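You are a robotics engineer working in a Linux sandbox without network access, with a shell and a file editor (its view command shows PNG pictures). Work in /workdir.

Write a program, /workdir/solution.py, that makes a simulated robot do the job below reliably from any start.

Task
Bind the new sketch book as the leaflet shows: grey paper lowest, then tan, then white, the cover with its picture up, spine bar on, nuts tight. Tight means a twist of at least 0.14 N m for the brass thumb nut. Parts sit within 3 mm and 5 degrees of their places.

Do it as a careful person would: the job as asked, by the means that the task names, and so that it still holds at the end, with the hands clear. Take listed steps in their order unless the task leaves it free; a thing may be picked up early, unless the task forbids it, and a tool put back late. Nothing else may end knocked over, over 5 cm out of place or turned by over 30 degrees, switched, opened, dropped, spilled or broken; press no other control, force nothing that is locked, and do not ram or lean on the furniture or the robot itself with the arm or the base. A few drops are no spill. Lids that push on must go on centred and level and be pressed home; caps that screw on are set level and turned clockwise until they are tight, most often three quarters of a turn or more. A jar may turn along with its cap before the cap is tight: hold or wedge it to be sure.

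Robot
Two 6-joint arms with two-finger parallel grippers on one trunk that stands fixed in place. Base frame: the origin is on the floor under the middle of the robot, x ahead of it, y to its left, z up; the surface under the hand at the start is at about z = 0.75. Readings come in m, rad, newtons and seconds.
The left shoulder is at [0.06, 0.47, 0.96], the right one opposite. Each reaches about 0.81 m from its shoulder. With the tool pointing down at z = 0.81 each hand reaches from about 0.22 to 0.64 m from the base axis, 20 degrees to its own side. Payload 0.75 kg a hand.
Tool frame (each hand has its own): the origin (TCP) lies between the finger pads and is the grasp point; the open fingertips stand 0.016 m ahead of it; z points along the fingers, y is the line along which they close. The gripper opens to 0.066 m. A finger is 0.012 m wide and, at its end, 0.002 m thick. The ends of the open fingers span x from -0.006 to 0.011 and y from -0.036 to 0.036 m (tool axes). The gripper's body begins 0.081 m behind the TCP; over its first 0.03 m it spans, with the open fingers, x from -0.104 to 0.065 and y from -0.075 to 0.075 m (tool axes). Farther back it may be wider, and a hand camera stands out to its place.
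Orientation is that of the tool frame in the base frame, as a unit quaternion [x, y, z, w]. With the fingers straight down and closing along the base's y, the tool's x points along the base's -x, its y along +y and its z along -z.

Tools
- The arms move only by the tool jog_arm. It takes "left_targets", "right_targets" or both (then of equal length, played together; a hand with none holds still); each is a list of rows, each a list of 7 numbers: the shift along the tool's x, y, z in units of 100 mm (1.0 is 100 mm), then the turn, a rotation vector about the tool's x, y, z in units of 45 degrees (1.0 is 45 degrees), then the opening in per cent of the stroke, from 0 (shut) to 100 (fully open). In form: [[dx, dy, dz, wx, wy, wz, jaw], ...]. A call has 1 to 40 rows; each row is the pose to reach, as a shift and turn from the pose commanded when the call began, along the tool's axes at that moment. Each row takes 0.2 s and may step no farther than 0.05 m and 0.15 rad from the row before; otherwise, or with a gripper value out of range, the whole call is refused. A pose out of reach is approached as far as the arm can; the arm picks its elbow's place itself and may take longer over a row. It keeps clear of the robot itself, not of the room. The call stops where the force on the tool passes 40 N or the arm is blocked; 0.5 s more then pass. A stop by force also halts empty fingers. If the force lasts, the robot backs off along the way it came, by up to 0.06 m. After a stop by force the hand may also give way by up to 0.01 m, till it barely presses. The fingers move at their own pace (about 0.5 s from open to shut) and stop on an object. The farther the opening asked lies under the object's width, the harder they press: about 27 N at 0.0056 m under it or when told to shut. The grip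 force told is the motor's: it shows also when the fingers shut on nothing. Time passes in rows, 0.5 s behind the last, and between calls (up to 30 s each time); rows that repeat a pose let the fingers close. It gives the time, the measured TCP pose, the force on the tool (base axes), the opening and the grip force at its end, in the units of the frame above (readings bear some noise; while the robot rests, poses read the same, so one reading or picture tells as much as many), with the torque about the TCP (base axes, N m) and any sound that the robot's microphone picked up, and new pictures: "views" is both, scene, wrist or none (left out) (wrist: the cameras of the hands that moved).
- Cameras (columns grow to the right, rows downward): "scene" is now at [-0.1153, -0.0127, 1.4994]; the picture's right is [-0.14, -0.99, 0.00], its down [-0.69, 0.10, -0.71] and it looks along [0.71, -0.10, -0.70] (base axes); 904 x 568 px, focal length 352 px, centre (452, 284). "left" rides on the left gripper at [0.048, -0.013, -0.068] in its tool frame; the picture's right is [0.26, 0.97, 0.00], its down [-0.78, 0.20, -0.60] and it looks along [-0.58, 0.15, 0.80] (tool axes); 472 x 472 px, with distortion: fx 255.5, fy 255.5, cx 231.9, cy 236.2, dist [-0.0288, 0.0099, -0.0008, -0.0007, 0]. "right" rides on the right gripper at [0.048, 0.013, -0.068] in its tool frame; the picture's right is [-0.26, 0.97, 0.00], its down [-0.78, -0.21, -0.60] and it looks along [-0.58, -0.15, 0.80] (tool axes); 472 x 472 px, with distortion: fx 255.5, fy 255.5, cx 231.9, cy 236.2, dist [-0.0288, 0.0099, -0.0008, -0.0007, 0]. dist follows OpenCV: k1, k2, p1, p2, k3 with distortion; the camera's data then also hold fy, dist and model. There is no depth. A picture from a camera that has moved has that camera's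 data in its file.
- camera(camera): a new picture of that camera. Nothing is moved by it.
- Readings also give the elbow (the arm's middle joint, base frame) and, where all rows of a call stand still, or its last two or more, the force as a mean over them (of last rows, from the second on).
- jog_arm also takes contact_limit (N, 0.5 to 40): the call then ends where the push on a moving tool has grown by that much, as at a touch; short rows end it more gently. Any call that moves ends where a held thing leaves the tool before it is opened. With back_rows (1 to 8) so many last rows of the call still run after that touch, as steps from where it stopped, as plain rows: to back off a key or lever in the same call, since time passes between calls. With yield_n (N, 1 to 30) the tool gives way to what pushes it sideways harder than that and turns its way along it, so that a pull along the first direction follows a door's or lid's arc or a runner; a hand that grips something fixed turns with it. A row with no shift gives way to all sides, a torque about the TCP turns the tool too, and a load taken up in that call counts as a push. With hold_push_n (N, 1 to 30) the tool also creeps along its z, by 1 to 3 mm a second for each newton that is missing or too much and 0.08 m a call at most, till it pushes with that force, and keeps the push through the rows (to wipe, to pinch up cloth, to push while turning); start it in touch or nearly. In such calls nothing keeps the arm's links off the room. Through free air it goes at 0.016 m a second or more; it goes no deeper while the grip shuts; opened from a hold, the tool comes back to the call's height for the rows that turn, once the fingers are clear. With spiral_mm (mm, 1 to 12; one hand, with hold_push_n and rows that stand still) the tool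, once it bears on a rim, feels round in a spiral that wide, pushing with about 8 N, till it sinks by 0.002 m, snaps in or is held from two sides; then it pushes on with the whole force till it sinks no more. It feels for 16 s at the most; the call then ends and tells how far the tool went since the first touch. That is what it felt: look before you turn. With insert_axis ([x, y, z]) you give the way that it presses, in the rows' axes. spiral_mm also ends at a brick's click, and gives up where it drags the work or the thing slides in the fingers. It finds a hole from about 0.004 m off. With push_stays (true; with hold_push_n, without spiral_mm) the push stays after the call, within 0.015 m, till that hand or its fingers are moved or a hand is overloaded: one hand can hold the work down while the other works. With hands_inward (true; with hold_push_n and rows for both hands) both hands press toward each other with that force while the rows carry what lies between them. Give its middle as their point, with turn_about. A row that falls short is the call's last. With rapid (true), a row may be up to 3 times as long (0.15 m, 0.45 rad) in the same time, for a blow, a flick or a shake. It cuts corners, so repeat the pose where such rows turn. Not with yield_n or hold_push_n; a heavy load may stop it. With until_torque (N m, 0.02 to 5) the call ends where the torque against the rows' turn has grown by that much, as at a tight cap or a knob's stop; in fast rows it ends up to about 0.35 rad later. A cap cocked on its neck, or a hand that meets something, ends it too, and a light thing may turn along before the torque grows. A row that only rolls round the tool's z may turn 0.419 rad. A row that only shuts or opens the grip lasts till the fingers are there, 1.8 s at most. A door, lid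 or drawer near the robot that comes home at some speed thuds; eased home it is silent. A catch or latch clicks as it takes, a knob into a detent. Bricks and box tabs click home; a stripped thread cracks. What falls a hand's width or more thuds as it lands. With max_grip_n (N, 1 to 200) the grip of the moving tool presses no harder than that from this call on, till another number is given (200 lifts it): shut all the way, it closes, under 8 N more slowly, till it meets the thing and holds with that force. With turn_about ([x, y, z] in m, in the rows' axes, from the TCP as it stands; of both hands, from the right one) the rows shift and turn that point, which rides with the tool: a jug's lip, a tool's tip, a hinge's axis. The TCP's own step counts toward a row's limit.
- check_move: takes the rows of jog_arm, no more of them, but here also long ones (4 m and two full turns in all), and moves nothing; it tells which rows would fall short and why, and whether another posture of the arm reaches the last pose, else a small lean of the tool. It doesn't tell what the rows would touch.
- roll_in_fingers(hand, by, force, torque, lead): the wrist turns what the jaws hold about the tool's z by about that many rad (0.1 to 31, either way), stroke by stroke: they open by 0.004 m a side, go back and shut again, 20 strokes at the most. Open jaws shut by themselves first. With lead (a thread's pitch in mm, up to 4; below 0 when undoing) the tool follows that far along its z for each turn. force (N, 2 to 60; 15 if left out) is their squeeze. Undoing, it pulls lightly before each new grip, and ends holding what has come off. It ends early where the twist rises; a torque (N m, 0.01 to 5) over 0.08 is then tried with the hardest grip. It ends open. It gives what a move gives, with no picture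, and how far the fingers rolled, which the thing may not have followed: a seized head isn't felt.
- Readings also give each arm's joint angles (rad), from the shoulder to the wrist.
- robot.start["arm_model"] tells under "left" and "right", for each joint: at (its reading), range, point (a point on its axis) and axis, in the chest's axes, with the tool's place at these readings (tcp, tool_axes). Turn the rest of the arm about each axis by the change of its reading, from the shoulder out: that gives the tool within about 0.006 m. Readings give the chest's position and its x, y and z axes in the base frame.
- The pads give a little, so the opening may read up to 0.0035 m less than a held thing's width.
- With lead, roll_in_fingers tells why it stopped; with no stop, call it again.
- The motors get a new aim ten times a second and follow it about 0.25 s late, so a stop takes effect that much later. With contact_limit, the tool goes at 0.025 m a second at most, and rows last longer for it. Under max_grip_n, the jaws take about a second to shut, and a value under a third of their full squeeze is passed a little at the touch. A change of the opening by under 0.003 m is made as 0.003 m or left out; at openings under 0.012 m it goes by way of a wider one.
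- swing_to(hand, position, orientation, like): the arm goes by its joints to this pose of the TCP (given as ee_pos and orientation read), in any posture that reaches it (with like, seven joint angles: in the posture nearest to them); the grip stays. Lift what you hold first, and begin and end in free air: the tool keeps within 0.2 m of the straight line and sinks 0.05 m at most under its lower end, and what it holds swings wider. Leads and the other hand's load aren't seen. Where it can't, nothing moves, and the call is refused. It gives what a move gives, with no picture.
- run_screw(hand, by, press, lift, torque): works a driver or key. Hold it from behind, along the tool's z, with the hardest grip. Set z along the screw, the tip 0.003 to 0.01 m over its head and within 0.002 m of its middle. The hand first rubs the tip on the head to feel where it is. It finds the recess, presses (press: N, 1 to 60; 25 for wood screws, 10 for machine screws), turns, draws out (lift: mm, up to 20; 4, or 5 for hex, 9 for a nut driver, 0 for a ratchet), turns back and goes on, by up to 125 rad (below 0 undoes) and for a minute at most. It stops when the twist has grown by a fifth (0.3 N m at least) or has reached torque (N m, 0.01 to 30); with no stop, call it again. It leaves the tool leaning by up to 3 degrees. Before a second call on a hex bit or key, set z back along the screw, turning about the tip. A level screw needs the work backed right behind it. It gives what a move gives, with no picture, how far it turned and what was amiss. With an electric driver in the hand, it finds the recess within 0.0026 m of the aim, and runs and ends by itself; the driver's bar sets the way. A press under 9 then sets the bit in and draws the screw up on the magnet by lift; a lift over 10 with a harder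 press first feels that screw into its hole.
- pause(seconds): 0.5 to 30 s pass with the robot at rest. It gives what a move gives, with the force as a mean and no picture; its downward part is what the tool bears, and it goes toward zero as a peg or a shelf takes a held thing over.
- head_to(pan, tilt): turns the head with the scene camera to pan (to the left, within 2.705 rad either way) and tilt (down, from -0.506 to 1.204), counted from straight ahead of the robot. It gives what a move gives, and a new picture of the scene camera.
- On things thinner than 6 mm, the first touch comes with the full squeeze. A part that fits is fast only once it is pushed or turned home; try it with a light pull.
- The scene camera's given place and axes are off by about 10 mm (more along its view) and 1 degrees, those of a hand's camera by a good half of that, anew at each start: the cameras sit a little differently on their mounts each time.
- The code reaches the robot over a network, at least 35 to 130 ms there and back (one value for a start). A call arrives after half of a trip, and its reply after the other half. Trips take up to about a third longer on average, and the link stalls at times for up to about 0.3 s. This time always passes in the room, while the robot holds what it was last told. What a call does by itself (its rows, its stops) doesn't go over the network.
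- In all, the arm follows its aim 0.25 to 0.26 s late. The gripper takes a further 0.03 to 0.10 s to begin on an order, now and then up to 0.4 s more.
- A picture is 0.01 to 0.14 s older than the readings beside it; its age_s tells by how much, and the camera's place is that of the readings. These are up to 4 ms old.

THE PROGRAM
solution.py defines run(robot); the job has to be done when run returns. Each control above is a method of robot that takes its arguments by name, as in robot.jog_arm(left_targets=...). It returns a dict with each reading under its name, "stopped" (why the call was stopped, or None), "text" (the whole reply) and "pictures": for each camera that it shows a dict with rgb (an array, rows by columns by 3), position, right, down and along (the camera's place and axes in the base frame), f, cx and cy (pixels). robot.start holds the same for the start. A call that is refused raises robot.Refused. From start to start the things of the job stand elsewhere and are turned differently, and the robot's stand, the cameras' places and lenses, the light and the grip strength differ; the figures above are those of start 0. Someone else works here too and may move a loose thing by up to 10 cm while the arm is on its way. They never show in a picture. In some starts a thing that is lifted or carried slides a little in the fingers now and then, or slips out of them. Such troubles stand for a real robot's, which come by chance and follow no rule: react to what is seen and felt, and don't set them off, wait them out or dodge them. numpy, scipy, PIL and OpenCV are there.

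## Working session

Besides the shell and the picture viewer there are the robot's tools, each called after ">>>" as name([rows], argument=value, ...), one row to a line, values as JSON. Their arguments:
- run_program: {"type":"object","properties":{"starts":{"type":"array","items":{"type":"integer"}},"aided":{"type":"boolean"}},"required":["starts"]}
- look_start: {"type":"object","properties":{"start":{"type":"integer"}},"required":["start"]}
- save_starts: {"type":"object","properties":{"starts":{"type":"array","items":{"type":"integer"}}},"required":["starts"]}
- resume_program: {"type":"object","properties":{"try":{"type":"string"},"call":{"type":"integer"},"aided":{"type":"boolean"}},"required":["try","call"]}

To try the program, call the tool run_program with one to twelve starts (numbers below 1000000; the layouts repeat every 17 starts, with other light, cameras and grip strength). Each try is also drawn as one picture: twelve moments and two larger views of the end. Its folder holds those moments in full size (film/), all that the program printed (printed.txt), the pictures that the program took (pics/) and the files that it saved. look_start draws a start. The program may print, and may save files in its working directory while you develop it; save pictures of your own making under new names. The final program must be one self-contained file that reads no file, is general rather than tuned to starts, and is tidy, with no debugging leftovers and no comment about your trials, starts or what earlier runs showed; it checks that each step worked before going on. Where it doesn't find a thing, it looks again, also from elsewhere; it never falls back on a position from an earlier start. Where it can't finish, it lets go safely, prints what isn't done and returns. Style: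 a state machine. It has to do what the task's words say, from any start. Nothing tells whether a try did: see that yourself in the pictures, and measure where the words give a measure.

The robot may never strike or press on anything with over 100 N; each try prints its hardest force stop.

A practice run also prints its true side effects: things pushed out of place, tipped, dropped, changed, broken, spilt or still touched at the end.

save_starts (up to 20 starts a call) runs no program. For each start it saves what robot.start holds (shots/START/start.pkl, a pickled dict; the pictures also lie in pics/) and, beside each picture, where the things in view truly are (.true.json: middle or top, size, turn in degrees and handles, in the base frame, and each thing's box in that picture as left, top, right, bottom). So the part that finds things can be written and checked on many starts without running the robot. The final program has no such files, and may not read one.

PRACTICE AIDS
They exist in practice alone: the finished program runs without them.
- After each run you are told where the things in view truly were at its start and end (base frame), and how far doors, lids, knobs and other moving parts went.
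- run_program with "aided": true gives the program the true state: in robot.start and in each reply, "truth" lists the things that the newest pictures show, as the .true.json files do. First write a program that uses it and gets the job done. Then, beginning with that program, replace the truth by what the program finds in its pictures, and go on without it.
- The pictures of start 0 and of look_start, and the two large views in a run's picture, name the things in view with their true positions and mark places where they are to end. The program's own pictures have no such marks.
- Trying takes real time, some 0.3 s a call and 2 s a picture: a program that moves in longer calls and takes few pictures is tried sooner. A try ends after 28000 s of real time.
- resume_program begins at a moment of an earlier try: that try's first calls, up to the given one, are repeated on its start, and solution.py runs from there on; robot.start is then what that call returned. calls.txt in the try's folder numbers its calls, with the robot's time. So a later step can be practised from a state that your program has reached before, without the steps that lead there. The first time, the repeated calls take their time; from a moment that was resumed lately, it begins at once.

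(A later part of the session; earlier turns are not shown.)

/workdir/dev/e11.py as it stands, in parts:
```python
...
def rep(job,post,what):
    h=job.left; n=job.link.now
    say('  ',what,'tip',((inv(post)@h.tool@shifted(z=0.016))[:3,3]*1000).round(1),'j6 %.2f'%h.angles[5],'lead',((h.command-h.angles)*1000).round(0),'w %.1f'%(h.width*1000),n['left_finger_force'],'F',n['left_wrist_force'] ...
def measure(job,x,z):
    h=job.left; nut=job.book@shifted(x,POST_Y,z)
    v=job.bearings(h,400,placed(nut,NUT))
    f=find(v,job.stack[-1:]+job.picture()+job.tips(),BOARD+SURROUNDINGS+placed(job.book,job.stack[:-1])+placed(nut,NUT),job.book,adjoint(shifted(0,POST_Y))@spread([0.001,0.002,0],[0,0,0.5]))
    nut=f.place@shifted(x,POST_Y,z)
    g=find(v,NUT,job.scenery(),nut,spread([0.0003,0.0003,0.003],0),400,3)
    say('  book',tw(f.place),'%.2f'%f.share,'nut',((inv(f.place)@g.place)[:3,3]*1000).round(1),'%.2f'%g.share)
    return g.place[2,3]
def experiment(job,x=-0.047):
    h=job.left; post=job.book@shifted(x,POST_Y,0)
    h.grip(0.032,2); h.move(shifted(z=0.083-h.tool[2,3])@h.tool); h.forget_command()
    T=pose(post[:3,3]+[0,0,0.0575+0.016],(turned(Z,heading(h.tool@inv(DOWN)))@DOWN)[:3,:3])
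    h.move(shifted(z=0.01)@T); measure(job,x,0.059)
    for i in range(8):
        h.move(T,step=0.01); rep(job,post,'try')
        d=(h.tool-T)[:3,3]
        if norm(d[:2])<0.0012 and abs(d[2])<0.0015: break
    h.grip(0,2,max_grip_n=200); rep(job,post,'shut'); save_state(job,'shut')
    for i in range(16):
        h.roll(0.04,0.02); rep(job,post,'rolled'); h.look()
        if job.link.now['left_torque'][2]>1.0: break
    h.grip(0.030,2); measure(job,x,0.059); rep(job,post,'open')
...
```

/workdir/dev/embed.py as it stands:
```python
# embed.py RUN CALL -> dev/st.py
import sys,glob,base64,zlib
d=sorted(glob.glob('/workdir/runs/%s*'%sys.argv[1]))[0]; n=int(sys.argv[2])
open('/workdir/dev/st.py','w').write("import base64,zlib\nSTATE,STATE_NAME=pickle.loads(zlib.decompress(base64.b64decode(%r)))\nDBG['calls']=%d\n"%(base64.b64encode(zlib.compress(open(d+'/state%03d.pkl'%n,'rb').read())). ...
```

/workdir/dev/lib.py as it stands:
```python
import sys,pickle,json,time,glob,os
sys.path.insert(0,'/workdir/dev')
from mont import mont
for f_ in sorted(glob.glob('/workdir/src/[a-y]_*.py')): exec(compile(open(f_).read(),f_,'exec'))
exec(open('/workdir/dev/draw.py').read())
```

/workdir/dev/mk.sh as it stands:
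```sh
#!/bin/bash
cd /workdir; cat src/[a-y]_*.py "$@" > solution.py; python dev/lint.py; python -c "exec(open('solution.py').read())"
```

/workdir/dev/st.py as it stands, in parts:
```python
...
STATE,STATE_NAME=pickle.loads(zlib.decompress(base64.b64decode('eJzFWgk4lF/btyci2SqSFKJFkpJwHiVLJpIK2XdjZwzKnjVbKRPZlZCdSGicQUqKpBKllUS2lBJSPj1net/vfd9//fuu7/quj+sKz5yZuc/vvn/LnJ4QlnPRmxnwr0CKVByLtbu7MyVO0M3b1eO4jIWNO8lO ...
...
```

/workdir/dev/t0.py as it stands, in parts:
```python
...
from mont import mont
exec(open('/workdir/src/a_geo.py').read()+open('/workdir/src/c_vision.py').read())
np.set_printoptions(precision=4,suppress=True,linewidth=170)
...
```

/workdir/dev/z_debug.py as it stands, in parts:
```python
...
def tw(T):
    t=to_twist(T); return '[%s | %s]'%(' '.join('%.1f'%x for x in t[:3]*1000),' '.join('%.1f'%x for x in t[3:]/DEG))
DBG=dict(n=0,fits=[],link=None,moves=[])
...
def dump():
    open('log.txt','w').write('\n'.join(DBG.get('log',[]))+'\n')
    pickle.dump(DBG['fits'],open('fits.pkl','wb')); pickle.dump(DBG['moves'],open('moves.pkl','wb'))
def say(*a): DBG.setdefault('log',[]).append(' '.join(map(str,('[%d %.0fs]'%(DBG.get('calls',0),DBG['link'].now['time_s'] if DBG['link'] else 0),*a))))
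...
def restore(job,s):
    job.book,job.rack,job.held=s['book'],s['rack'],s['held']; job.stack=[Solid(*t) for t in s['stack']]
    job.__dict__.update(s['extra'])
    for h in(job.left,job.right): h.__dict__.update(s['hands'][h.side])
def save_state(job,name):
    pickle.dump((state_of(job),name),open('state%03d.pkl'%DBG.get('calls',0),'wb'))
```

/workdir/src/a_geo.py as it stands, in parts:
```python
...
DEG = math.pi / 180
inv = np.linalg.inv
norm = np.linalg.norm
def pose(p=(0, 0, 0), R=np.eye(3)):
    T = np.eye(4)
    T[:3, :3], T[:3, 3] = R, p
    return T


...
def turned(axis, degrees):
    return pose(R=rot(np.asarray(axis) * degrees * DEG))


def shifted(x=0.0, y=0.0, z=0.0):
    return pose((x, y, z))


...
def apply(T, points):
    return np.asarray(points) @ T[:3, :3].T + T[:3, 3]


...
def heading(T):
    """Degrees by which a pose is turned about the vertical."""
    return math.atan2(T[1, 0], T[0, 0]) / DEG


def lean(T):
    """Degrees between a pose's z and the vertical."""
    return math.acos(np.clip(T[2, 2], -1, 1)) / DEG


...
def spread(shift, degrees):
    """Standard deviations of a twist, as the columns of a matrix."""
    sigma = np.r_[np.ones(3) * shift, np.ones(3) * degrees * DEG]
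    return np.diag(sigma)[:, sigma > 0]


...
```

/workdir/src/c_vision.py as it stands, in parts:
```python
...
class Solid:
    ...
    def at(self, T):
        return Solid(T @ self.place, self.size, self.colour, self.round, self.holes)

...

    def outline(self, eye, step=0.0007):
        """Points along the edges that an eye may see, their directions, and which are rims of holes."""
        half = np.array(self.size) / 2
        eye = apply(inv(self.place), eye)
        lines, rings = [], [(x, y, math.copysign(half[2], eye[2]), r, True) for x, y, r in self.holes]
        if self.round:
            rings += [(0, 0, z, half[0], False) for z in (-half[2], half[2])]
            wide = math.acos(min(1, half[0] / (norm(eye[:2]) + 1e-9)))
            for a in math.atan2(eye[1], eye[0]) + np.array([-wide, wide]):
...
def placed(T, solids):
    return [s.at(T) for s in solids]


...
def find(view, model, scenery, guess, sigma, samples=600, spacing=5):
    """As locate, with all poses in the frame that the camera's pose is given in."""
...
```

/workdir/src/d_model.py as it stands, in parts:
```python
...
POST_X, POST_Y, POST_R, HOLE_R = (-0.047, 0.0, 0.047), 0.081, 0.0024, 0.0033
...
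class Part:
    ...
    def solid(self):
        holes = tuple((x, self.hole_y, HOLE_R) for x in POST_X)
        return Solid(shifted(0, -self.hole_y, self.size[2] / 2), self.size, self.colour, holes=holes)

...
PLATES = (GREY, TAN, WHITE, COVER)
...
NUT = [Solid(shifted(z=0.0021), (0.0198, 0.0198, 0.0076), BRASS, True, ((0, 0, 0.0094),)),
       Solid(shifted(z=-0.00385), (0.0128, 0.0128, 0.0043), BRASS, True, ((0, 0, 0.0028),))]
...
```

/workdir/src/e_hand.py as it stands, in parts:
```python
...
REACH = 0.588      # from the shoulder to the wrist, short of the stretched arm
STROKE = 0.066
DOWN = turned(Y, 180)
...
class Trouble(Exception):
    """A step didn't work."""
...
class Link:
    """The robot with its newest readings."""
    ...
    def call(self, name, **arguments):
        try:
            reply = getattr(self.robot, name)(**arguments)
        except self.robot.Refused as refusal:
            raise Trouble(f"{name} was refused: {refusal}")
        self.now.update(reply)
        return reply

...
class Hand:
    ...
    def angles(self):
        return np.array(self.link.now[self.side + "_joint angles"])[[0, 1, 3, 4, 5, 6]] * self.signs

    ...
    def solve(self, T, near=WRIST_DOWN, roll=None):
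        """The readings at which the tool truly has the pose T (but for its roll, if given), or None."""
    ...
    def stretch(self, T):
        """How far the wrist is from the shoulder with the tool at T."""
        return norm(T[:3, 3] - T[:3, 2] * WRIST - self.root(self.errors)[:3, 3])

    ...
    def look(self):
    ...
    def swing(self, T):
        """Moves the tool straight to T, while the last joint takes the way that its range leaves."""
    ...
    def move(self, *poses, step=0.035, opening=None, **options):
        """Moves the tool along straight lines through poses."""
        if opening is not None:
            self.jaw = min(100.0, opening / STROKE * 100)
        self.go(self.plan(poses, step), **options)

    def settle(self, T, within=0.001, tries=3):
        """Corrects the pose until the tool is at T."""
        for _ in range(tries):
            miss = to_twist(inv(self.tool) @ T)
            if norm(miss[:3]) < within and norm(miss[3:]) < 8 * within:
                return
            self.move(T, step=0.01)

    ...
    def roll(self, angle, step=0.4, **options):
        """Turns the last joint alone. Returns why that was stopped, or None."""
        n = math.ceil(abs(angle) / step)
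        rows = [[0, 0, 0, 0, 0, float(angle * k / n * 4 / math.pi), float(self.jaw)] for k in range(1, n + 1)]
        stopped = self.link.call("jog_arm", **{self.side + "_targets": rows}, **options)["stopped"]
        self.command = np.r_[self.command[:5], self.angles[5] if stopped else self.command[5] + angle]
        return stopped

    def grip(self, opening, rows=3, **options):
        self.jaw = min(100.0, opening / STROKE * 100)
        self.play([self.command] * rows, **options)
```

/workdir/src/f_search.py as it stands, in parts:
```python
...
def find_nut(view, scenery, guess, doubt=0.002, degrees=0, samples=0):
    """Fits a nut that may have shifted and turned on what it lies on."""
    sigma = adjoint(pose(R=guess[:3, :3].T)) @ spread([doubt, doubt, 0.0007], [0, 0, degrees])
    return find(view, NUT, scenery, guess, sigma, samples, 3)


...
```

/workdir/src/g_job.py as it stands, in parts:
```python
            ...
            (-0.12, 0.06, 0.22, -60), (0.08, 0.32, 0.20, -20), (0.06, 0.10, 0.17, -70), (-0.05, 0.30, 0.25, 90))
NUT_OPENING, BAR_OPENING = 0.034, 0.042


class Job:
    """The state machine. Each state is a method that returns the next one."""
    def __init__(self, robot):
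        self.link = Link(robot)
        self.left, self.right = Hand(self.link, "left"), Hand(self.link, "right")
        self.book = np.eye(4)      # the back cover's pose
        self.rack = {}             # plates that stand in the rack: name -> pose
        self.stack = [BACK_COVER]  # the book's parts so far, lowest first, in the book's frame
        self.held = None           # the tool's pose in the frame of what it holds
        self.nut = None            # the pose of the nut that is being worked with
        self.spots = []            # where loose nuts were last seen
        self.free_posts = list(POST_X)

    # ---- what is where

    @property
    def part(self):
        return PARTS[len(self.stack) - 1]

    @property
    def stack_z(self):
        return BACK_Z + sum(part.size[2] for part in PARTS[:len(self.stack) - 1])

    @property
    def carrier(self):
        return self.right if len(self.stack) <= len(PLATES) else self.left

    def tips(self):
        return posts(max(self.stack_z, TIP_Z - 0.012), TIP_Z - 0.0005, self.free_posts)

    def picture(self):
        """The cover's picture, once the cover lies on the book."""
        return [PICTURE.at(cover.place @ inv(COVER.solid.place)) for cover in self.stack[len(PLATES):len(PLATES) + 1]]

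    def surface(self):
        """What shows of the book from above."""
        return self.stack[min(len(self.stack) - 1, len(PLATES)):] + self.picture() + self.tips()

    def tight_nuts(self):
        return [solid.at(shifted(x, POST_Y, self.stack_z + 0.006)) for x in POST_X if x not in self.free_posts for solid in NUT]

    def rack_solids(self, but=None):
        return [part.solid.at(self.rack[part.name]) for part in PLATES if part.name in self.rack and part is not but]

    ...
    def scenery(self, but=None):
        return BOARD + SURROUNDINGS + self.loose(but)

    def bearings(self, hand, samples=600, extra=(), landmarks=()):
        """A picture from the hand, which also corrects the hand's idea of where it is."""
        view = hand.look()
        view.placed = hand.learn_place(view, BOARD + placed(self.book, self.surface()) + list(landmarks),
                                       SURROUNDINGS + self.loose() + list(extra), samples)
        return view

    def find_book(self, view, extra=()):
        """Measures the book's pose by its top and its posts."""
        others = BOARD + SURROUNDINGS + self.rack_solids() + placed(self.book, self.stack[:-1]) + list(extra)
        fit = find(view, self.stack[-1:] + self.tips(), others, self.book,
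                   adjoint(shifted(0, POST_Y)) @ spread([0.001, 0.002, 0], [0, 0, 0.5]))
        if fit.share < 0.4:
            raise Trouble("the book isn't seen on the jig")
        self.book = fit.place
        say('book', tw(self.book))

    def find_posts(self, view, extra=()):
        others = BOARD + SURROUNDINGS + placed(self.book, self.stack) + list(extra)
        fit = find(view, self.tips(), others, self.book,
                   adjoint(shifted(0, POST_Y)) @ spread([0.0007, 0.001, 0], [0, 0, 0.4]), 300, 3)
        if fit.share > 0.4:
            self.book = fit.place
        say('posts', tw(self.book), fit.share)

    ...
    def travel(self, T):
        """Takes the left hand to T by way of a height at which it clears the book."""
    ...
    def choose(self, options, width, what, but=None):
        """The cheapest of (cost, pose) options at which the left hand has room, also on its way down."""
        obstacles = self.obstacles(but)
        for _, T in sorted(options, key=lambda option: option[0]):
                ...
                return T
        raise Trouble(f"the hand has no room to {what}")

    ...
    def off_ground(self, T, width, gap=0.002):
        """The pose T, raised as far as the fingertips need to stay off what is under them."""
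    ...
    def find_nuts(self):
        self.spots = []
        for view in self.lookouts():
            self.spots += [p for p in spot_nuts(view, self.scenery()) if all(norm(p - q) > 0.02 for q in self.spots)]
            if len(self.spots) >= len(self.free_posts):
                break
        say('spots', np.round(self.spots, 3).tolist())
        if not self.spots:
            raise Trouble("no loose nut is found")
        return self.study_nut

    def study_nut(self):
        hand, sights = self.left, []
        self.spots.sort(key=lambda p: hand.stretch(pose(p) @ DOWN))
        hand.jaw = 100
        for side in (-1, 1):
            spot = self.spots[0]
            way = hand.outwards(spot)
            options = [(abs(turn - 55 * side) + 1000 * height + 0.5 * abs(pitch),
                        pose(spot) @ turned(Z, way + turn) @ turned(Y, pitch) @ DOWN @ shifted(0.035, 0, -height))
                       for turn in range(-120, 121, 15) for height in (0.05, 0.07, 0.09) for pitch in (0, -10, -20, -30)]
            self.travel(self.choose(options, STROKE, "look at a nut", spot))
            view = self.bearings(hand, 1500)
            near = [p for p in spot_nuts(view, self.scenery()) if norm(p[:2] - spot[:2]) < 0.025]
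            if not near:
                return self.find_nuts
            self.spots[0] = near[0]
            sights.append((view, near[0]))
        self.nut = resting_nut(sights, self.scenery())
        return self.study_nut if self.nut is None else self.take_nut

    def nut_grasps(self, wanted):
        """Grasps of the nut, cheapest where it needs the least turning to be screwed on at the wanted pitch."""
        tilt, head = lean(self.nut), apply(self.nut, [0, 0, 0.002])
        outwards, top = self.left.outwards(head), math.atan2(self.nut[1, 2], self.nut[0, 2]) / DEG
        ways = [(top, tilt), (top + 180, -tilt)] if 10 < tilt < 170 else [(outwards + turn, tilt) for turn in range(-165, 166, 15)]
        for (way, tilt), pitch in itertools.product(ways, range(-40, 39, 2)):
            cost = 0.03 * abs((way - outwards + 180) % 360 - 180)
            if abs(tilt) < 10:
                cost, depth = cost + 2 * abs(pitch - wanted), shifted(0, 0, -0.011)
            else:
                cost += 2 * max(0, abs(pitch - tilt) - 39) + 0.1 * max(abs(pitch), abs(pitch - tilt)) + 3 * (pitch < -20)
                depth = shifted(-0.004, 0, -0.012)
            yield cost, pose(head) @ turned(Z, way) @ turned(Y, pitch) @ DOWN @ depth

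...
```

```bash
cd /workdir; grep -v '^    fit' runs/022_start2/log.txt | cut -c1-200
```

```text
[267 360s]      truth [('back ', [0.525, 0.006, 0.804], -90.0, 0), ('brass', [0.479, 0.087, 0.821], 150.0, 0)]
[267 360s]   book [0.2 1.9 0.0 | 0.0 0.0 -0.1] 0.80 nut [-46.6  80.7  55.9] 0.69
[268 361s]    try tip [ 3.1 -0.9 70.9] j6 -1.30 lead [  0.  16.  14.   1. -13.   1.] w 32.0 0.1 F [0.0, 0.5, 2.5] T [0.08, 0.14, -0.01]
[269 362s]    try tip [ 1.  -2.  64.3] j6 -1.31 lead [ -1.  13.  17.   1. -11.  -3.] w 32.0 0.0 F [-2.3, 1.3, 1.8] T [0.0, 0.04, -0.02]
[270 363s]    try tip [-0.7 -0.5 57.9] j6 -1.31 lead [ 5. 13.  3.  1.  2.  1.] w 32.0 0.1 F [2.6, -2.2, 3.3] T [0.16, 0.15, -0.06]
[271 364s]    shut tip [-1.4 -0.4 57.3] j6 -1.31 lead [ 5. 13.  1.  3.  2.  2.] w 19.0 32.7 F [-8.4, 7.5, 0.2] T [-0.14, -0.19, -0.05]
[272 365s]    rolled tip [-1.3 -0.5 57.9] j6 -1.28 lead [ 5. 12.  5.  3. -2. 13.] w 19.0 32.7 F [-9.1, 6.8, 0.3] T [-0.27, -0.24, 0.11]
[273 365s]      truth [('back ', [0.526, 0.005, 0.804], -90.0, 0), ('brass', [0.479, 0.086, 0.822], 148.0, 0)]
[274 366s]    rolled tip [-1.4 -0.5 58.5] j6 -1.25 lead [ 5. 12.  7.  3. -5. 16.] w 19.0 33.0 F [1.7, -1.4, 3.8] T [-0.04, 0.14, 0.08]
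[275 366s]      truth [('back ', [0.526, 0.006, 0.804], -90.0, 0), ('brass', [0.479, 0.087, 0.821], 146.0, 0)]
[276 368s]    rolled tip [-1.3  0.1 57.9] j6 -1.21 lead [ 5. 12.  5.  1. -4. 21.] w 19.0 33.2 F [0.6, -0.7, 5.0] T [-0.09, 0.08, 0.11]
[277 368s]      truth [('back ', [0.526, 0.006, 0.804], -90.0, 0), ('brass', [0.479, 0.087, 0.821], 144.0, 0)]
[278 368s]    rolled tip [-1.3  0.1 57.9] j6 -1.17 lead [ 5. 12.  5.  1. -4. 16.] w 19.0 33.2 F [0.6, -1.3, 5.5] T [-0.13, 0.09, 0.11]
[279 368s]      truth [('back ', [0.526, 0.005, 0.804], -90.0, 0), ('brass', [0.479, 0.087, 0.821], 142.0, 0)]
[280 370s]    rolled tip [-1.3  0.1 57.9] j6 -1.13 lead [ 5. 12.  5.  1. -4. 19.] w 19.0 33.1 F [-0.2, -1.1, 5.3] T [-0.09, 0.04, 0.1]
[281 370s]      truth [('back ', [0.526, 0.005, 0.804], -90.0, 0), ('brass', [0.479, 0.087, 0.821], 139.0, 0)]
[282 371s]    rolled tip [-1.3  0.1 57.9] j6 -1.09 lead [ 5. 12.  5.  1. -4. 19.] w 19.0 32.7 F [1.0, -1.0, 5.2] T [-0.08, 0.03, 0.11]
[283 371s]      truth [('back ', [0.526, 0.005, 0.804], -90.0, 0), ('brass', [0.479, 0.087, 0.821], 137.0, 0)]
[284 372s]    rolled tip [-1.3  0.1 57.9] j6 -1.05 lead [ 5. 12.  5.  1. -4. 19.] w 19.0 33.3 F [6.8, -6.4, 7.3] T [0.08, 0.17, 0.14]
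[285 372s]      truth [('back ', [0.526, 0.005, 0.804], -90.0, 0), ('brass', [0.479, 0.087, 0.821], 135.0, 0)]
[286 373s]    rolled tip [-1.3  0.1 57.9] j6 -1.00 lead [ 5. 12.  5.  1. -4. 15.] w 19.0 33.1 F [-2.4, -0.8, 6.0] T [-0.06, -0.01, 0.15]
[287 373s]      truth [('back ', [0.526, 0.005, 0.804], -90.0, 0), ('brass', [0.479, 0.087, 0.821], 132.0, 0)]
[288 374s]    rolled tip [-1.1 -0.1 58.5] j6 -0.97 lead [ 5. 12.  7.  1. -5. 22.] w 19.0 32.9 F [-6.1, 3.5, 1.4] T [-0.22, -0.01, 0.15]
[289 374s]      truth [('back ', [0.525, 0.005, 0.804], -90.0, 0), ('brass', [0.479, 0.087, 0.821], 130.0, 0)]
[290 375s]    rolled tip [-1.6  0.3 57.4] j6 -0.94 lead [ 5. 10.  7.  1. -7. 25.] w 19.0 33.2 F [-6.4, 4.6, 1.9] T [-0.23, -0.04, 0.18]
[291 375s]      truth [('back ', [0.525, 0.005, 0.804], -90.0, 0), ('brass', [0.479, 0.087, 0.821], 128.0, 0)]
[292 376s]    rolled tip [-1.6  0.3 57.4] j6 -0.90 lead [ 5. 10.  7.  1. -7. 25.] w 19.0 33.0 F [-7.3, 4.6, 1.6] T [-0.25, -0.1, 0.21]
[293 376s]      truth [('back ', [0.525, 0.005, 0.804], -90.0, 0), ('brass', [0.479, 0.087, 0.821], 126.0, 0)]
[294 377s]    rolled tip [-1.6  0.3 57.4] j6 -0.85 lead [ 5. 10.  7.  1. -7. 22.] w 19.0 33.0 F [-7.3, 5.2, 0.1] T [-0.25, -0.07, 0.22]
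[295 377s]      truth [('back ', [0.525, 0.005, 0.804], -90.0, 0), ('brass', [0.479, 0.086, 0.821], 124.0, 0)]
[296 378s]    rolled tip [-1.3  1.  57.3] j6 -0.81 lead [ 3. 13.  1.  3. -2. 20.] w 19.0 32.9 F [1.4, -2.5, 7.1] T [-0.03, 0.04, 0.18]
[297 378s]      truth [('back ', [0.525, 0.005, 0.804], -90.0, 0), ('brass', [0.479, 0.086, 0.821], 121.0, 0)]
[298 380s]    rolled tip [-1.3  1.  57.3] j6 -0.78 lead [ 3. 13.  1.  3. -2. 25.] w 19.0 32.8 F [0.7, -2.0, 6.7] T [-0.07, 0.09, 0.24]
[299 380s]      truth [('back ', [0.525, 0.005, 0.804], -90.0, 0), ('brass', [0.479, 0.086, 0.821], 119.0, 0)]
[300 381s]    rolled tip [-1.3  1.  57.3] j6 -0.74 lead [ 3. 13.  1.  3. -2. 27.] w 19.0 32.6 F [-5.8, 5.3, 3.8] T [-0.08, -0.03, 0.23]
[301 381s]      truth [('back ', [0.525, 0.005, 0.804], -90.0, 0), ('brass', [0.479, 0.086, 0.821], 117.0, 0)]
[302 382s]    rolled tip [-1.   1.3 57.3] j6 -0.69 lead [ 3. 13.  1.  1. -2. 23.] w 19.0 33.2 F [-5.6, 4.0, 2.9] T [-0.11, 0.04, 0.3]
[303 382s]      truth [('back ', [0.525, 0.005, 0.804], -90.0, 0), ('brass', [0.479, 0.086, 0.821], 115.0, 0)]
[305 383s]      truth [('back ', [0.525, 0.005, 0.804], -90.0, 0), ('brass', [0.479, 0.086, 0.821], 115.0, 0)]
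[305 383s]   book [-0.0 -0.3 0.0 | 0.0 0.0 -0.2] 0.72 nut [-47.1  81.4  59.3] 0.72
[305 383s]    open tip [-1.4  1.2 58.5] j6 -0.69 lead [ 3. 13.  3.  3. -7. 19.] w 30.3 0.1 F [-5.2, 4.9, -0.5] T [-0.09, -0.15, -0.02]
```

```bash
cd /workdir; python - <<'EOF'
s=open('dev/e10.py').read()
a=s.index('def experiment'); b=s.index('def run')
new='''def experiment(job,x=-0.047):
    h=job.left; post=job.book@shifted(x,POST_Y,0)
    for i in range(16):
        h.roll(0.1,0.03); t=job.link.now['left_torque'][2]; r=job.link.call('pause',seconds=0.6); h.look()
        say('T',t,r['left_torque'][2],'j6',h.angles[5], [l for l in r['text'].split('\\n') if not l.startswith(('left_','right_','chest','head','time'))] if i==0 else '')
        if job.link.now['left_torque'][2]>1.0: break
    h.grip(0.030,2); measure(job,x,0.059); rep(job,post,'open')
'''
open('dev/e11.py','w').write(s[:a]+new+s[b:])
EOF
python dev/embed.py 022 271; dev/mk.sh dev/z_debug.py dev/st.py dev/e11.py
```

```text
(no output)
```

>>> resume_program(try="022_start2", call=303, aided=true)

```text
start 2: the program ran to its end; ended at 427 s after 50 calls; force stops 0; side effects: sb nut2 is still touched; picture: runs/023_start2/film.png
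truly, at the start (base frame, m): back cover with posts middle [0.525, 0.005, 0.804], turned -90.0 degrees; grey paper block middle [0.515, -0.245, 0.86], turned 165.0 degrees; tan paper block middle [0.515, -0.335, 0.86], turned 140.0 degrees; white paper block middle [0.515, -0.2, 0.86], turned 149.0 degrees; front cover with daisies middle [0.515, -0.288, 0.863], turned 90.0 degrees; spine bar middle [0.515, 0.18, 0.776], turned -90.0 degrees; brass thumb nut middle [0.56, 0.352, 0.756], turned 87.0 degrees; brass thumb nut middle [0.664, 0.227, 0.769], turned 48.0 degrees; brass thumb nut middle [0.408, 0.152, 0.769], turned 110.0 degrees; binding drawing board middle [0.615, -0.03, 0.773], turned -90.0 degrees; daisy card set middle [0.64, -0.707, 0.759], turned -93.0 degrees
truly, at the end (base frame, m): back cover with posts middle [0.534, -0.014, 0.804], turned -90.0 degrees; grey paper block middle [0.533, -0.012, 0.792], turned -90.0 degrees; tan paper block middle [0.533, -0.012, 0.797], turned -91.0 degrees; white paper block middle [0.533, -0.012, 0.802], turned -91.0 degrees; front cover with daisies middle [0.533, -0.014, 0.806], turned -91.0 degrees; spine bar middle [0.534, 0.066, 0.811], turned -90.0 degrees; brass thumb nut middle [0.56, 0.352, 0.756], turned 87.0 degrees; brass thumb nut middle [0.673, 0.223, 0.769], turned 48.0 degrees; brass thumb nut middle [0.488, 0.067, 0.821], turned 106.0 degrees; binding drawing board middle [0.624, -0.034, 0.773], turned -90.0 degrees; leaflet middle [0.78, -0.034, 0.895], turned -90.0 degrees; daisy card set middle [0.64, -0.707, 0.759], turned -93.0 degrees; red paint tin middle [0.74, -0.707, 0.76], turned -87.0 degrees
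```

```bash
cd /workdir; grep -v '^    fit' runs/023_start2/log.txt | cut -c1-300 | sed "s/('back ', .*), ('brass/(/"
```

```text
[274 384s]      truth [(', [0.479, 0.086, 0.821], 112.0, 0)]
[274 384s] T 0.28 0.14 j6 -0.588 []
[277 387s]      truth [(', [0.479, 0.086, 0.821], 111.0, 0)]
[277 387s] T 0.25 0.18 j6 -0.483 
[280 390s]      truth [(', [0.479, 0.086, 0.821], 111.0, 0)]
[280 390s] T 0.19 0.13 j6 -0.389 
[283 392s]      truth [(', [0.479, 0.086, 0.821], 111.0, 0)]
[283 392s] T 0.14 0.18 j6 -0.286 
[286 395s]      truth [(', [0.479, 0.085, 0.821], 107.0, 0)]
[286 395s] T 0.29 0.2 j6 -0.187 
[289 398s]      truth [(', [0.479, 0.085, 0.821], 107.0, 0)]
[289 398s] T 0.12 0.1 j6 -0.082 
[292 400s]      truth [(', [0.479, 0.084, 0.821], 107.0, 0)]
[292 400s] T 0.17 0.17 j6 0.012 
[293 403s]    STOPPED jog_arm stopped in row 4 (left hand): the held thing left the tool; the commanded pose is now the measured one
[295 404s]      truth [('back ', [0.528, -0.007, 0.804], -90.0, 0)]
[295 404s] T 0.01 0.01 j6 0.126 
[298 407s]      truth [('back ', [0.528, -0.007, 0.804], -90.0, 0)]
[298 407s] T 0.03 0.02 j6 0.22 
[301 409s]      truth [('back ', [0.528, -0.007, 0.804], -90.0, 0)]
[301 409s] T 0.07 0.03 j6 0.318 
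[304 412s]      truth [('back ', [0.528, -0.007, 0.804], -90.0, 0)]
[304 412s] T 0.0 0.05 j6 0.422 
[307 415s]      truth [('back ', [0.528, -0.007, 0.804], -90.0, 0)]
[307 415s] T 0.01 0.04 j6 0.52 
[310 417s]      truth [('back ', [0.528, -0.007, 0.804], -90.0, 0)]
[310 417s] T 0.02 0.02 j6 0.621 
[313 420s]      truth [('back ', [0.528, -0.007, 0.804], -90.0, 0)]
[313 420s] T 0.03 0.04 j6 0.721 
[316 423s]      truth [('back ', [0.528, -0.007, 0.804], -90.0, 0)]
[316 423s] T 0.02 0.04 j6 0.819 
[319 425s]      truth [('back ', [0.528, -0.008, 0.804], -90.0, 0)]
[319 425s] T 0.04 0.02 j6 0.92 
[321 427s]      truth [(', [0.488, 0.067, 0.821], 106.0, 0)]
[321 427s]   book [0.4 -10.6 0.0 | 0.0 0.0 -0.4] 0.32 nut [-47.   81.   60.6] 0.08
[321 427s]    open tip [-12.2  -4.6  58.4] j6 0.92 lead [ 20.   8.  14.  12. -35.   8.] w 29.2 0.1 F [-1.9, -2.1, 4.2] T [0.09, 0.15, -0.01]
```

```bash
cd /workdir; python - <<'EOF'
s=open('src/g_job.py').read()
a=s.index("    def nut_grasps(self, wanted):")
s=s[:a]+'''    def nut_grasps(self):
        """Grasps of the nut, cheapest where it needs the least turning before it can go on the farthest free post."""
        wanted = -lean(self.over_nut(max(self.free_posts), NUT_ON_TIP + HOVER) @ DOWN)
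        tilt, head = lean(self.nut), apply(self.nut, [0, 0, 0.002])
        outwards, top = self.left.outwards(head), math.atan2(self.nut[1, 2], self.nut[0, 2]) / DEG
        ways = [(top, tilt), (top + 180, -tilt)] if 10 < tilt < 170 else [(outwards + turn, tilt) for turn in range(-165, 166, 15)]
        for (way, tilt), pitch in itertools.product(ways, range(-40, 39, 2)):
            cost = 0.03 * abs((way - outwards + 180) % 360 - 180)
            if abs(tilt) < 10:
                cost += abs(pitch - wanted) + 10 * (pitch > wanted + 0.5)
            else:
                cost += 2 * max(0, abs(pitch - tilt) - 39) + 0.1 * max(abs(pitch), abs(pitch - tilt)) + 3 * (pitch < -20)
            yield cost, pose(head) @ turned(Z, way) @ turned(Y, pitch) @ DOWN @ shifted(-0.003, 0, -0.012)

    def take_nut(self):
        hand = self.left
        options = ((cost, self.off_ground(T, NUT_OPENING)) for cost, T in self.nut_grasps())
        grasp = self.choose(options, NUT_OPENING, "take a nut", self.nut[:3, 3])
        hand.jaw = NUT_OPENING / STROKE * 100
        self.travel(grasp @ shifted(z=-0.03))
        hold = inv(self.nut) @ grasp
        for back in (0.008, 0):
            fit = find_nut(self.bearings(hand, 1000), self.scenery(), self.nut, samples=300)
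            say('nut', tw(inv(self.nut) @ fit.place), round(fit.share, 2), 'hand', tw(inv(hold) @ inv(fit.place) @ hand.tool))
            if fit.share < 0.45:
                return self.find_nuts
            self.nut = fit.place
            hand.move(self.nut @ hold @ shifted(z=-back), step=0.012)
        hand.settle(self.nut @ hold, 0.0013, 5)
        hand.grip(0)
        say('width', hand.width)
        if abs(hand.width - NUT_WIDTH) > 0.003:
            raise Trouble("the nut isn't between the fingers")
        fit = find_nut(self.bearings(hand, 600), self.scenery(), self.nut, samples=300)
        self.held = inv(fit.place) @ hand.tool
        say('in hand', tw(inv(hold) @ self.held), (inv(self.held)[:3, 3] * 1000).round(1), round(fit.share, 2))
        del self.spots[0]
        return self.carry_nut if lean(self.nut) < 10 else self.right_nut

    def right_nut(self):
        """Sets the nut down in the open, as nearly upright as the wrist can turn it."""
        hand, options = self.left, []
        for (x, y), turn, pitch in itertools.product(CLEARINGS, range(-150, 151, 30), range(-40, 39, 2)):
            spot = np.array([x, y, 0])
            T = pose(spot) @ turned(Z, hand.outwards(spot) + turn) @ turned(Y, pitch) @ DOWN @ shifted(z=-0.012)
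            nut = T @ inv(self.held)
            lowest = min(solid.at(nut).lowest() for solid in NUT)
            crowded = any(norm(p[:2] - spot[:2]) < 0.06 for p in self.spots)
            cost = lean(nut) + 0.03 * abs(turn) + 2 * CLEARINGS.index((x, y)) + 100 * crowded
            options.append((cost, shifted(z=0.0005 - lowest) @ T))
        options = [(cost, self.off_ground(T, NUT_OPENING)) for cost, T in sorted(options, key=lambda option: option[0])[:200]]
        T = self.choose(options, NUT_OPENING, "set a nut down")
        self.travel(shifted(z=0.025) @ T)
        self.bearings(hand, 1000, placed(hand.tool @ inv(self.held), NUT))
        hand.move(shifted(z=0.005) @ T, step=0.01)
        hand.settle(T, 0.0015, 5)
        nut = hand.tool @ inv(self.held)
        say('set down', tw(nut), 'lean', lean(nut))
        hand.grip(NUT_OPENING)
        self.held = None
        hand.move(hand.tool @ shifted(z=-0.03), step=0.012)
        self.spots.insert(0, nut[:3, 3])
        return self.study_nut

    def carry_nut(self):
        hand = self.left
        hold = turned(Z, -heading(self.held @ DOWN)) @ self.held
        for x, turn in itertools.product(sorted(self.free_posts, reverse=True), (0, 150)):
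            place = apply(self.book, [x, POST_Y, NUT_ON_TIP + HOVER])
            way = turned(Z, hand.outwards(place) + turn - heading(self.book))
            T = self.on_post(x, NUT_ON_TIP + HOVER) @ way @ hold
            if hand.stretch(T) < REACH + 0.004 and hand.solve(T) is not None:
                self.post, self.held = x, way @ hold
                self.travel(T)
                return self.seat_nut
        return self.right_nut

    def watch_held_nut(self):
        """A picture and the held nut's pose in it."""
        hand = self.left
        view = self.bearings(hand, 400, placed(hand.tool @ inv(self.held), NUT))
        guess = hand.tool @ inv(self.held)
        fit = find(view, NUT, self.scenery(), guess, spread([0.0015, 0.0015, 0.001], 0), 300, 3)
        say('   slid', tw(inv(guess) @ fit.place), round(fit.share, 2))
        if abs(hand.width - NUT_WIDTH) > 0.003 or fit.share < 0.4:
            raise Trouble("the nut has slipped in the fingers")
        self.held = inv(fit.place) @ hand.tool
        return view, fit.place

    def seat_nut(self):
        hand = self.left
        view, nut = self.watch_held_nut()
        self.find_posts(view, placed(nut, NUT))
        aim = 0.005
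        for _ in range(15):
            seat = self.on_post(self.post, NUT_ON_TIP)
            hand.move(shifted(z=aim) @ seat @ self.held, step=0.008)
            miss = (inv(seat) @ self.watch_held_nut()[1])[:3, 3]
            say('nut-post', (miss * 1000).round(1), 'aim', aim * 1000, self.link.now['left_wrist_force'])
            if norm(miss[:2]) > 0.0012 + 0.0008 * (miss[2] < 0.001):
                aim = 0.004
            elif miss[2] < 0.001 and aim < -0.002:
                self.nut = self.on_post(self.post, NUT_ON_TIP)
                self.held = None
                self.free_posts.remove(self.post)
                self.strokes = 0
                return self.turn_nut
            else:
                aim = max(min(aim, miss[2]) - 0.004, -0.004)
        raise Trouble("the nut doesn't go onto its post")

    def watch_screwed_nut(self):
        """Measures where the book lies, and how high the nut stands on its post."""
        height = self.nut[2, 3]
        view = self.bearings(self.left, 400, placed(self.nut, NUT))
        self.find_book(view, placed(self.nut, NUT))
        fit = find(view, NUT, self.scenery(), self.on_post(self.post, height), spread([0.0003, 0.0003, 0.002], 0), 300, 3)
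        say('nut on post', ((inv(self.on_post(self.post, 0)) @ fit.place)[:3, 3] * 1000).round(1), round(fit.share, 2))
        if fit.share < 0.4:
            raise Trouble("the nut isn't seen on its post")
        self.nut = self.on_post(self.post, np.clip(fit.place[2, 3], self.stack_z + 0.006, NUT_ON_TIP))

    def regrip_nut(self, roll, opening, inside=0.0):
        """Lets go of the nut on the post, turns back to a roll and takes it again, so far inside the pads."""
        hand = self.left
        hand.grip(STROKE_OPENING, 2)
        hand.move(hand.tool @ shifted(z=-0.012), step=0.012)
        T = self.over_nut(self.post, self.nut[2, 3])
        if lean(inv(T) @ hand.tool) > 2:
            hand.swing(T @ shifted(z=-0.015))
        hand.roll(roll - hand.angles[5])
        self.watch_screwed_nut()
        T = self.over_nut(self.post, self.nut[2, 3])
        T = shifted(y=0.0007) @ T @ turned(Z, heading(inv(T) @ hand.tool)) @ shifted(-inside)
        hand.move(T @ shifted(z=-0.002), step=0.008)
        hand.settle(T, 0.0016, 6)
        hand.grip(opening, 2)
        self.report('shut')
        if hand.width < NUT_WIDTH - 0.0025 or self.link.now["left_finger_force"] < 3:
            raise Trouble("the fingers have missed the nut on its post")

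    def report(self, what):
        h, n = self.left, self.link.now
        say('  ', what, 'tip', ((inv(self.on_post(self.post, 0)) @ h.tool @ shifted(z=0.016))[:3, 3] * 1000).round(1), 'lean %.1f' % lean(h.tool @ DOWN),
            'j6 %.2f' % h.angles[5], 'w %.1f' % (h.width * 1000), n['left_finger_force'], 'F', n['left_wrist_force'], 'T', n['left_torque'])

    def turn_nut(self):
        sweep = SWEEP(self)
        self.regrip_nut(-sweep, NUT_WIDTH - 0.002)
        stopped = self.left.roll(2 * sweep, 0.3, until_torque=0.05)
        self.report('rolled')
        self.strokes += 1
        if self.strokes > 40:
            raise Trouble("the nut doesn't run down its post")
        return self.tighten_nut if stopped else self.turn_nut

    def tighten_nut(self):
        self.regrip_nut(-0.4, NUT_WIDTH - 0.007, 0.0025)
        stopped = self.left.roll(0.9, 0.05, until_torque=0.17)
        self.report('tightened')
        if not stopped:
            return self.turn_nut if self.link.now["left_torque"][2] < 0.08 else self.tighten_nut
        self.left.grip(STROKE_OPENING, 2)
        self.left.move(self.left.tool @ shifted(z=-0.02), step=0.012)
        self.watch_screwed_nut()
        self.post = None
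        return self.find_nuts if self.free_posts else None


def SWEEP(job):
    return 2.7 if lean(job.over_nut(job.post, 0.06) @ DOWN) < 7 else 1.0
'''
s=s.replace("NUT_OPENING, BAR_OPENING = 0.034, 0.042\n","""CLEARINGS = ((-0.09, 0.24), (-0.08, 0.17), (-0.02, 0.255), (0.06, 0.24))
NUT_OPENING, STROKE_OPENING, BAR_OPENING = 0.034, 0.030, 0.042
NUT_WIDTH, NUT_ON_TIP, HOVER = 0.0195, 0.0643, 0.022
""")
s=s.replace("""        self.free_posts = list(POST_X)
""","""        self.free_posts = list(POST_X)
        self.post = None           # the post whose nut is being screwed on
""")
s=s.replace("for x in POST_X if x not in self.free_posts for solid in NUT]","for x in POST_X if x not in self.free_posts + [self.post] for solid in NUT]")
s=s.replace("""    def rack_solids(self""","""    def on_post(self, x, height):
        return self.book @ shifted(x, POST_Y, height)

    def over_nut(self, x, height):
        \"\"\"The left tool's pose round a nut at a height on a post, leaning as far as the arm's reach needs.\"\"\"
        head = self.on_post(x, height + 0.002)[:3, 3]
        for pitch in range(30):
            T = (pose(head) @ turned(Z, self.left.outwards(head)) @ turned(Y, -pitch) @ DOWN
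                 @ shifted(z=-0.012 - 0.0001 * pitch))
            if self.left.stretch(T) < REACH:
                break
        return T

    def rack_solids(self""")
s=s.replace("""        fit = find(view, self.stack[-1:] + self.tips(), others, self.book,""","""        fit = find(view, self.surface() + self.tight_nuts(), others, self.book,""")
s=s.replace("placed(self.book, self.stack[:-1]) + list(extra)","placed(self.book, self.stack[:self.top]) + list(extra)")
s=s.replace("""        return self.stack[min(len(self.stack) - 1, len(PLATES)):] + self.picture() + self.tips()""","""        return self.stack[self.top:] + self.picture() + self.tips()""")
s=s.replace("""    @property
    def carrier(self):""","""    @property
    def top(self):
        \"\"\"The place in the stack of its uppermost plate.\"\"\"
        return min(len(self.stack) - 1, len(PLATES))

    @property
    def carrier(self):""")
s=s.replace("""        self.spots.sort(key=lambda p: hand.stretch(pose(p) @ DOWN))
        hand.jaw = 100""","""        hand.jaw = 100""")
s=s.replace("""            raise Trouble("no loose nut is found")
""","""            raise Trouble("no loose nut is found")
        self.spots.sort(key=lambda p: self.left.stretch(pose(p) @ DOWN))
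""")
open('src/g_job.py','w').write(s)
s=open('src/c_vision.py').read()
s=s.replace('''    def outline(self, eye, step=0.0007):''','''    def lowest(self):
        """The height of a cylinder's lowest point."""
        return self.place[2, 3] - (self.size[0] * norm(self.place[2, :2]) + self.size[2] * abs(self.place[2, 2])) / 2

    def outline(self, eye, step=0.0007):''')
open('src/c_vision.py','w').write(s)
EOF
cat >> dev/z_debug.py <<'EOF'
def truth_hook():
    call=Link.call
    def c2(self,name,**kw):
        r=call(self,name,**kw)
        if name=='camera' and r.get('truth') and DBG.get('truth',True):
            say('     truth',' '.join('%s%s y%s t%s'%(x['name'][:4],x['centre'],x['yaw'],x['tilt']) for x in r['truth'] if ('nut' in x['name'] and (x['centre'][2]>0.8 or DBG.get('allnuts'))) or 'back' in x['name']))
        return r
    Link.call=c2
EOF
cat > dev/x3.py <<'EOF'
def run(robot):
    job=Job(robot); DBG['link']=job.link; restore(job,STATE); truth_hook(); state=getattr(job,FROM or STATE_NAME); n=0
    try:
        while state:
            say('==',state.__name__); save_state(job,state.__name__); state=state(); n+=1
            if state and (state.__name__ in UNTIL or n>=MAXN): save_state(job,state.__name__); break
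        else: save_state(job,'end')
    except Trouble as t: print('TROUBLE',t); say('TROUBLE',t)
    finally: dump()
EOF
cat > dev/res.sh <<'EOF'
#!/bin/bash
# res.sh RUN CALL [FROM] [UNTIL] [MAXN]
cd /workdir; python dev/embed.py $1 $2; echo "FROM='$3'; UNTIL='$4'.split(','); MAXN=${5:-999}" >> dev/st.py; dev/mk.sh dev/z_debug.py dev/st.py dev/x3.py
EOF
chmod +x dev/res.sh; ls runs/018_start2/state*; grep '==' runs/018_start2/log.txt
```

```text
runs/018_start2/state121.pkl
runs/018_start2/state130.pkl
runs/018_start2/state134.pkl
runs/018_start2/state143.pkl
runs/018_start2/state147.pkl
runs/018_start2/state149.pkl
runs/018_start2/state156.pkl
runs/018_start2/state168.pkl
[121 155s] == take_bar
[130 170s] == carry_bar
[134 174s] == thread_plate
[143 180s] == release_bar
[147 184s] == find_nuts
[149 186s] == study_nut
[156 199s] == take_nut
```

```bash
cd /workdir; dev/res.sh 018 156 take_nut find_nuts 10
```

```text
(no output)
```

>>> resume_program(try="018_start2", call=156, aided=true)

```text
start 2: the program ran to its end; ended at 227 s after 30 calls; force stops 0; side effects: none; picture: runs/024_start2/film.png
truly, at the start (base frame, m): back cover with posts middle [0.525, 0.005, 0.804], turned -90.0 degrees; grey paper block middle [0.515, -0.245, 0.86], turned 165.0 degrees; tan paper block middle [0.515, -0.335, 0.86], turned 140.0 degrees; white paper block middle [0.515, -0.2, 0.86], turned 149.0 degrees; front cover with daisies middle [0.515, -0.288, 0.863], turned 90.0 degrees; spine bar middle [0.515, 0.18, 0.776], turned -90.0 degrees; brass thumb nut middle [0.56, 0.352, 0.756], turned 87.0 degrees; brass thumb nut middle [0.664, 0.227, 0.769], turned 48.0 degrees; brass thumb nut middle [0.408, 0.152, 0.769], turned 110.0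 degrees; binding drawing board middle [0.615, -0.03, 0.773], turned -90.0 degrees; daisy card set middle [0.64, -0.707, 0.759], turned -93.0 degrees
truly, at the end (base frame, m): back cover with posts middle [0.526, 0.004, 0.804], turned -90.0 degrees; grey paper block middle [0.527, 0.006, 0.792], turned -89.0 degrees; tan paper block middle [0.528, 0.006, 0.797], turned -89.0 degrees; white paper block middle [0.528, 0.006, 0.802], turned -89.0 degrees; front cover with daisies middle [0.528, 0.004, 0.806], turned -89.0 degrees; spine bar middle [0.525, 0.085, 0.811], turned -90.0 degrees; brass thumb nut middle [0.56, 0.352, 0.756], turned 87.0 degrees; brass thumb nut middle [0.664, 0.227, 0.769], turned 48.0 degrees; brass thumb nut middle [0.572, 0.085, 0.826], turned 126.0 degrees; binding drawing board middle [0.615, -0.03, 0.773], turned -90.0 degrees; leaflet middle [0.772, -0.03, 0.895], turned -90.0 degrees; daisy card set middle [0.64, -0.707, 0.759], turned -93.0 degrees; red paint tin middle [0.74, -0.707, 0.76], turned -87.0 degrees
TROUBLE the book isn't seen on the jig
```

```bash
cd /workdir; grep -v '^    fit' runs/024_start2/log.txt | grep -v TEXT | cut -c1-200
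```

```text
[156 199s] == take_nut
[160 205s]      truth back[0.525, 0.005, 0.804] y-90.0 t0
[160 205s] nut [-0.4 0.7 0.4 | 0.0 -0.0 -0.0] 0.83 hand [-1.0 1.2 -30.0 | 0.1 -0.1 0.1]
[162 207s]      truth back[0.525, 0.005, 0.804] y-90.0 t0
[162 207s] nut [-0.5 0.4 0.5 | 0.0 0.0 0.0] 0.73 hand [-0.1 1.3 -8.5 | 0.1 0.3 0.1]
[165 210s] width 0.019
[166 210s]      truth back[0.525, 0.005, 0.804] y-90.0 t0
[166 210s] in hand [0.1 1.0 0.6 | 0.1 0.0 0.3] [ 3.5 -1.  13.3] 0.79
[166 210s] == carry_nut
[169 215s] == seat_nut
[170 215s]      truth back[0.525, 0.005, 0.804] y-90.0 t0 bras[0.575, 0.087, 0.849] y116.0 t0
[170 215s]    slid [-0.1 0.6 0.1 | 0.0 -0.0 -0.0] 0.68
[170 215s] posts [-0.2 -0.6 0.0 | 0.0 0.0 -0.3] 0.7755102040816326
[172 217s]      truth back[0.525, 0.005, 0.804] y-90.0 t0 bras[0.574, 0.086, 0.829] y116.0 t0
[172 217s]    slid [0.2 0.4 -0.0 | -0.0 -0.0 0.0] 0.75
[172 217s] nut-post [0.7 1.6 3.1] aim 5.0 [3.3, -1.9, 4.3]
[174 218s]      truth back[0.525, 0.005, 0.804] y-90.0 t0 bras[0.575, 0.086, 0.828] y118.0 t8
[174 218s]    slid [1.1 -0.8 -1.1 | -0.0 0.0 0.0] 0.69
[174 218s] nut-post [3.  0.2 1.2] aim 4.0 [10.9, -7.6, 8.5]
[176 220s]      truth back[0.525, 0.004, 0.805] y-89.0 t0 bras[0.571, 0.086, 0.827] y127.0 t0
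[176 220s]    slid [-1.3 1.0 1.0 | -0.0 -0.0 0.0] 0.75
[176 220s] nut-post [-2.1  1.3  1.4] aim 4.0 [19.3, -14.5, -3.9]
[178 221s]      truth back[0.525, 0.004, 0.806] y-89.0 t1 bras[0.571, 0.086, 0.828] y127.0 t1
[178 221s]    slid [0.1 0.4 0.6 | -0.0 -0.0 0.0] 0.81
[178 221s] nut-post [-2.5  0.8  2.5] aim 4.0 [-11.0, 7.8, -2.5]
[180 222s]      truth back[0.526, 0.004, 0.805] y-90.0 t1 bras[0.572, 0.085, 0.828] y126.0 t1
[180 222s]    slid [0.3 -0.2 -0.1 | 0.0 -0.0 0.0] 0.76
[180 222s] nut-post [-0.9 -0.2  1.4] aim 4.0 [-13.9, 10.0, -1.8]
[182 223s]      truth back[0.526, 0.004, 0.804] y-90.0 t0 bras[0.572, 0.085, 0.826] y126.0 t0
[182 223s]    slid [-1.7 -0.8 0.1 | -0.0 0.0 0.0] 0.72
[182 223s] nut-post [-1.2 -0.1  0.8] aim -2.6156112181279605 [14.1, -11.5, -1.3]
[182 223s] == turn_nut
[186 227s]      truth back[0.526, 0.004, 0.804] y-90.0 t0 bras[0.572, 0.085, 0.826] y126.0 t0
[186 227s] TROUBLE the book isn't seen on the jig
```

```bash
cd /workdir; tail -8 runs/024_start2/log.txt | cut -c1-200; N=$(grep -c '^    fit' runs/024_start2/log.txt); python dev/show.py 024 2 1.5 $((N-2))-$((N-1))
```

```text
    fit 20 v10 l 2 solids share 0.72 n 73 cost 1.6 moved [-1.7 -0.8 0.1 | -0.0 -0.0 0.0]
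[182 223s]    slid [-1.7 -0.8 0.1 | -0.0 0.0 0.0] 0.72
[182 223s] nut-post [-1.2 -0.1  0.8] aim -2.6156112181279605 [14.1, -11.5, -1.3]
[182 223s] == turn_nut
[186 227s]      truth back[0.526, 0.004, 0.804] y-90.0 t0 bras[0.572, 0.085, 0.826] y126.0 t0
    fit 21 v11 l 12 solids share 0.46 n 150 cost 9.0 moved [-2.2 0.5 -1.2 | 0.1 0.0 -0.1]
    fit 22 v11 l 5 solids share 0.39 n 90 cost 0.0 moved [0.1 -0.0 -0.0 | 0.0 0.0 -0.0]
[186 227s] TROUBLE the book isn't seen on the jig
```

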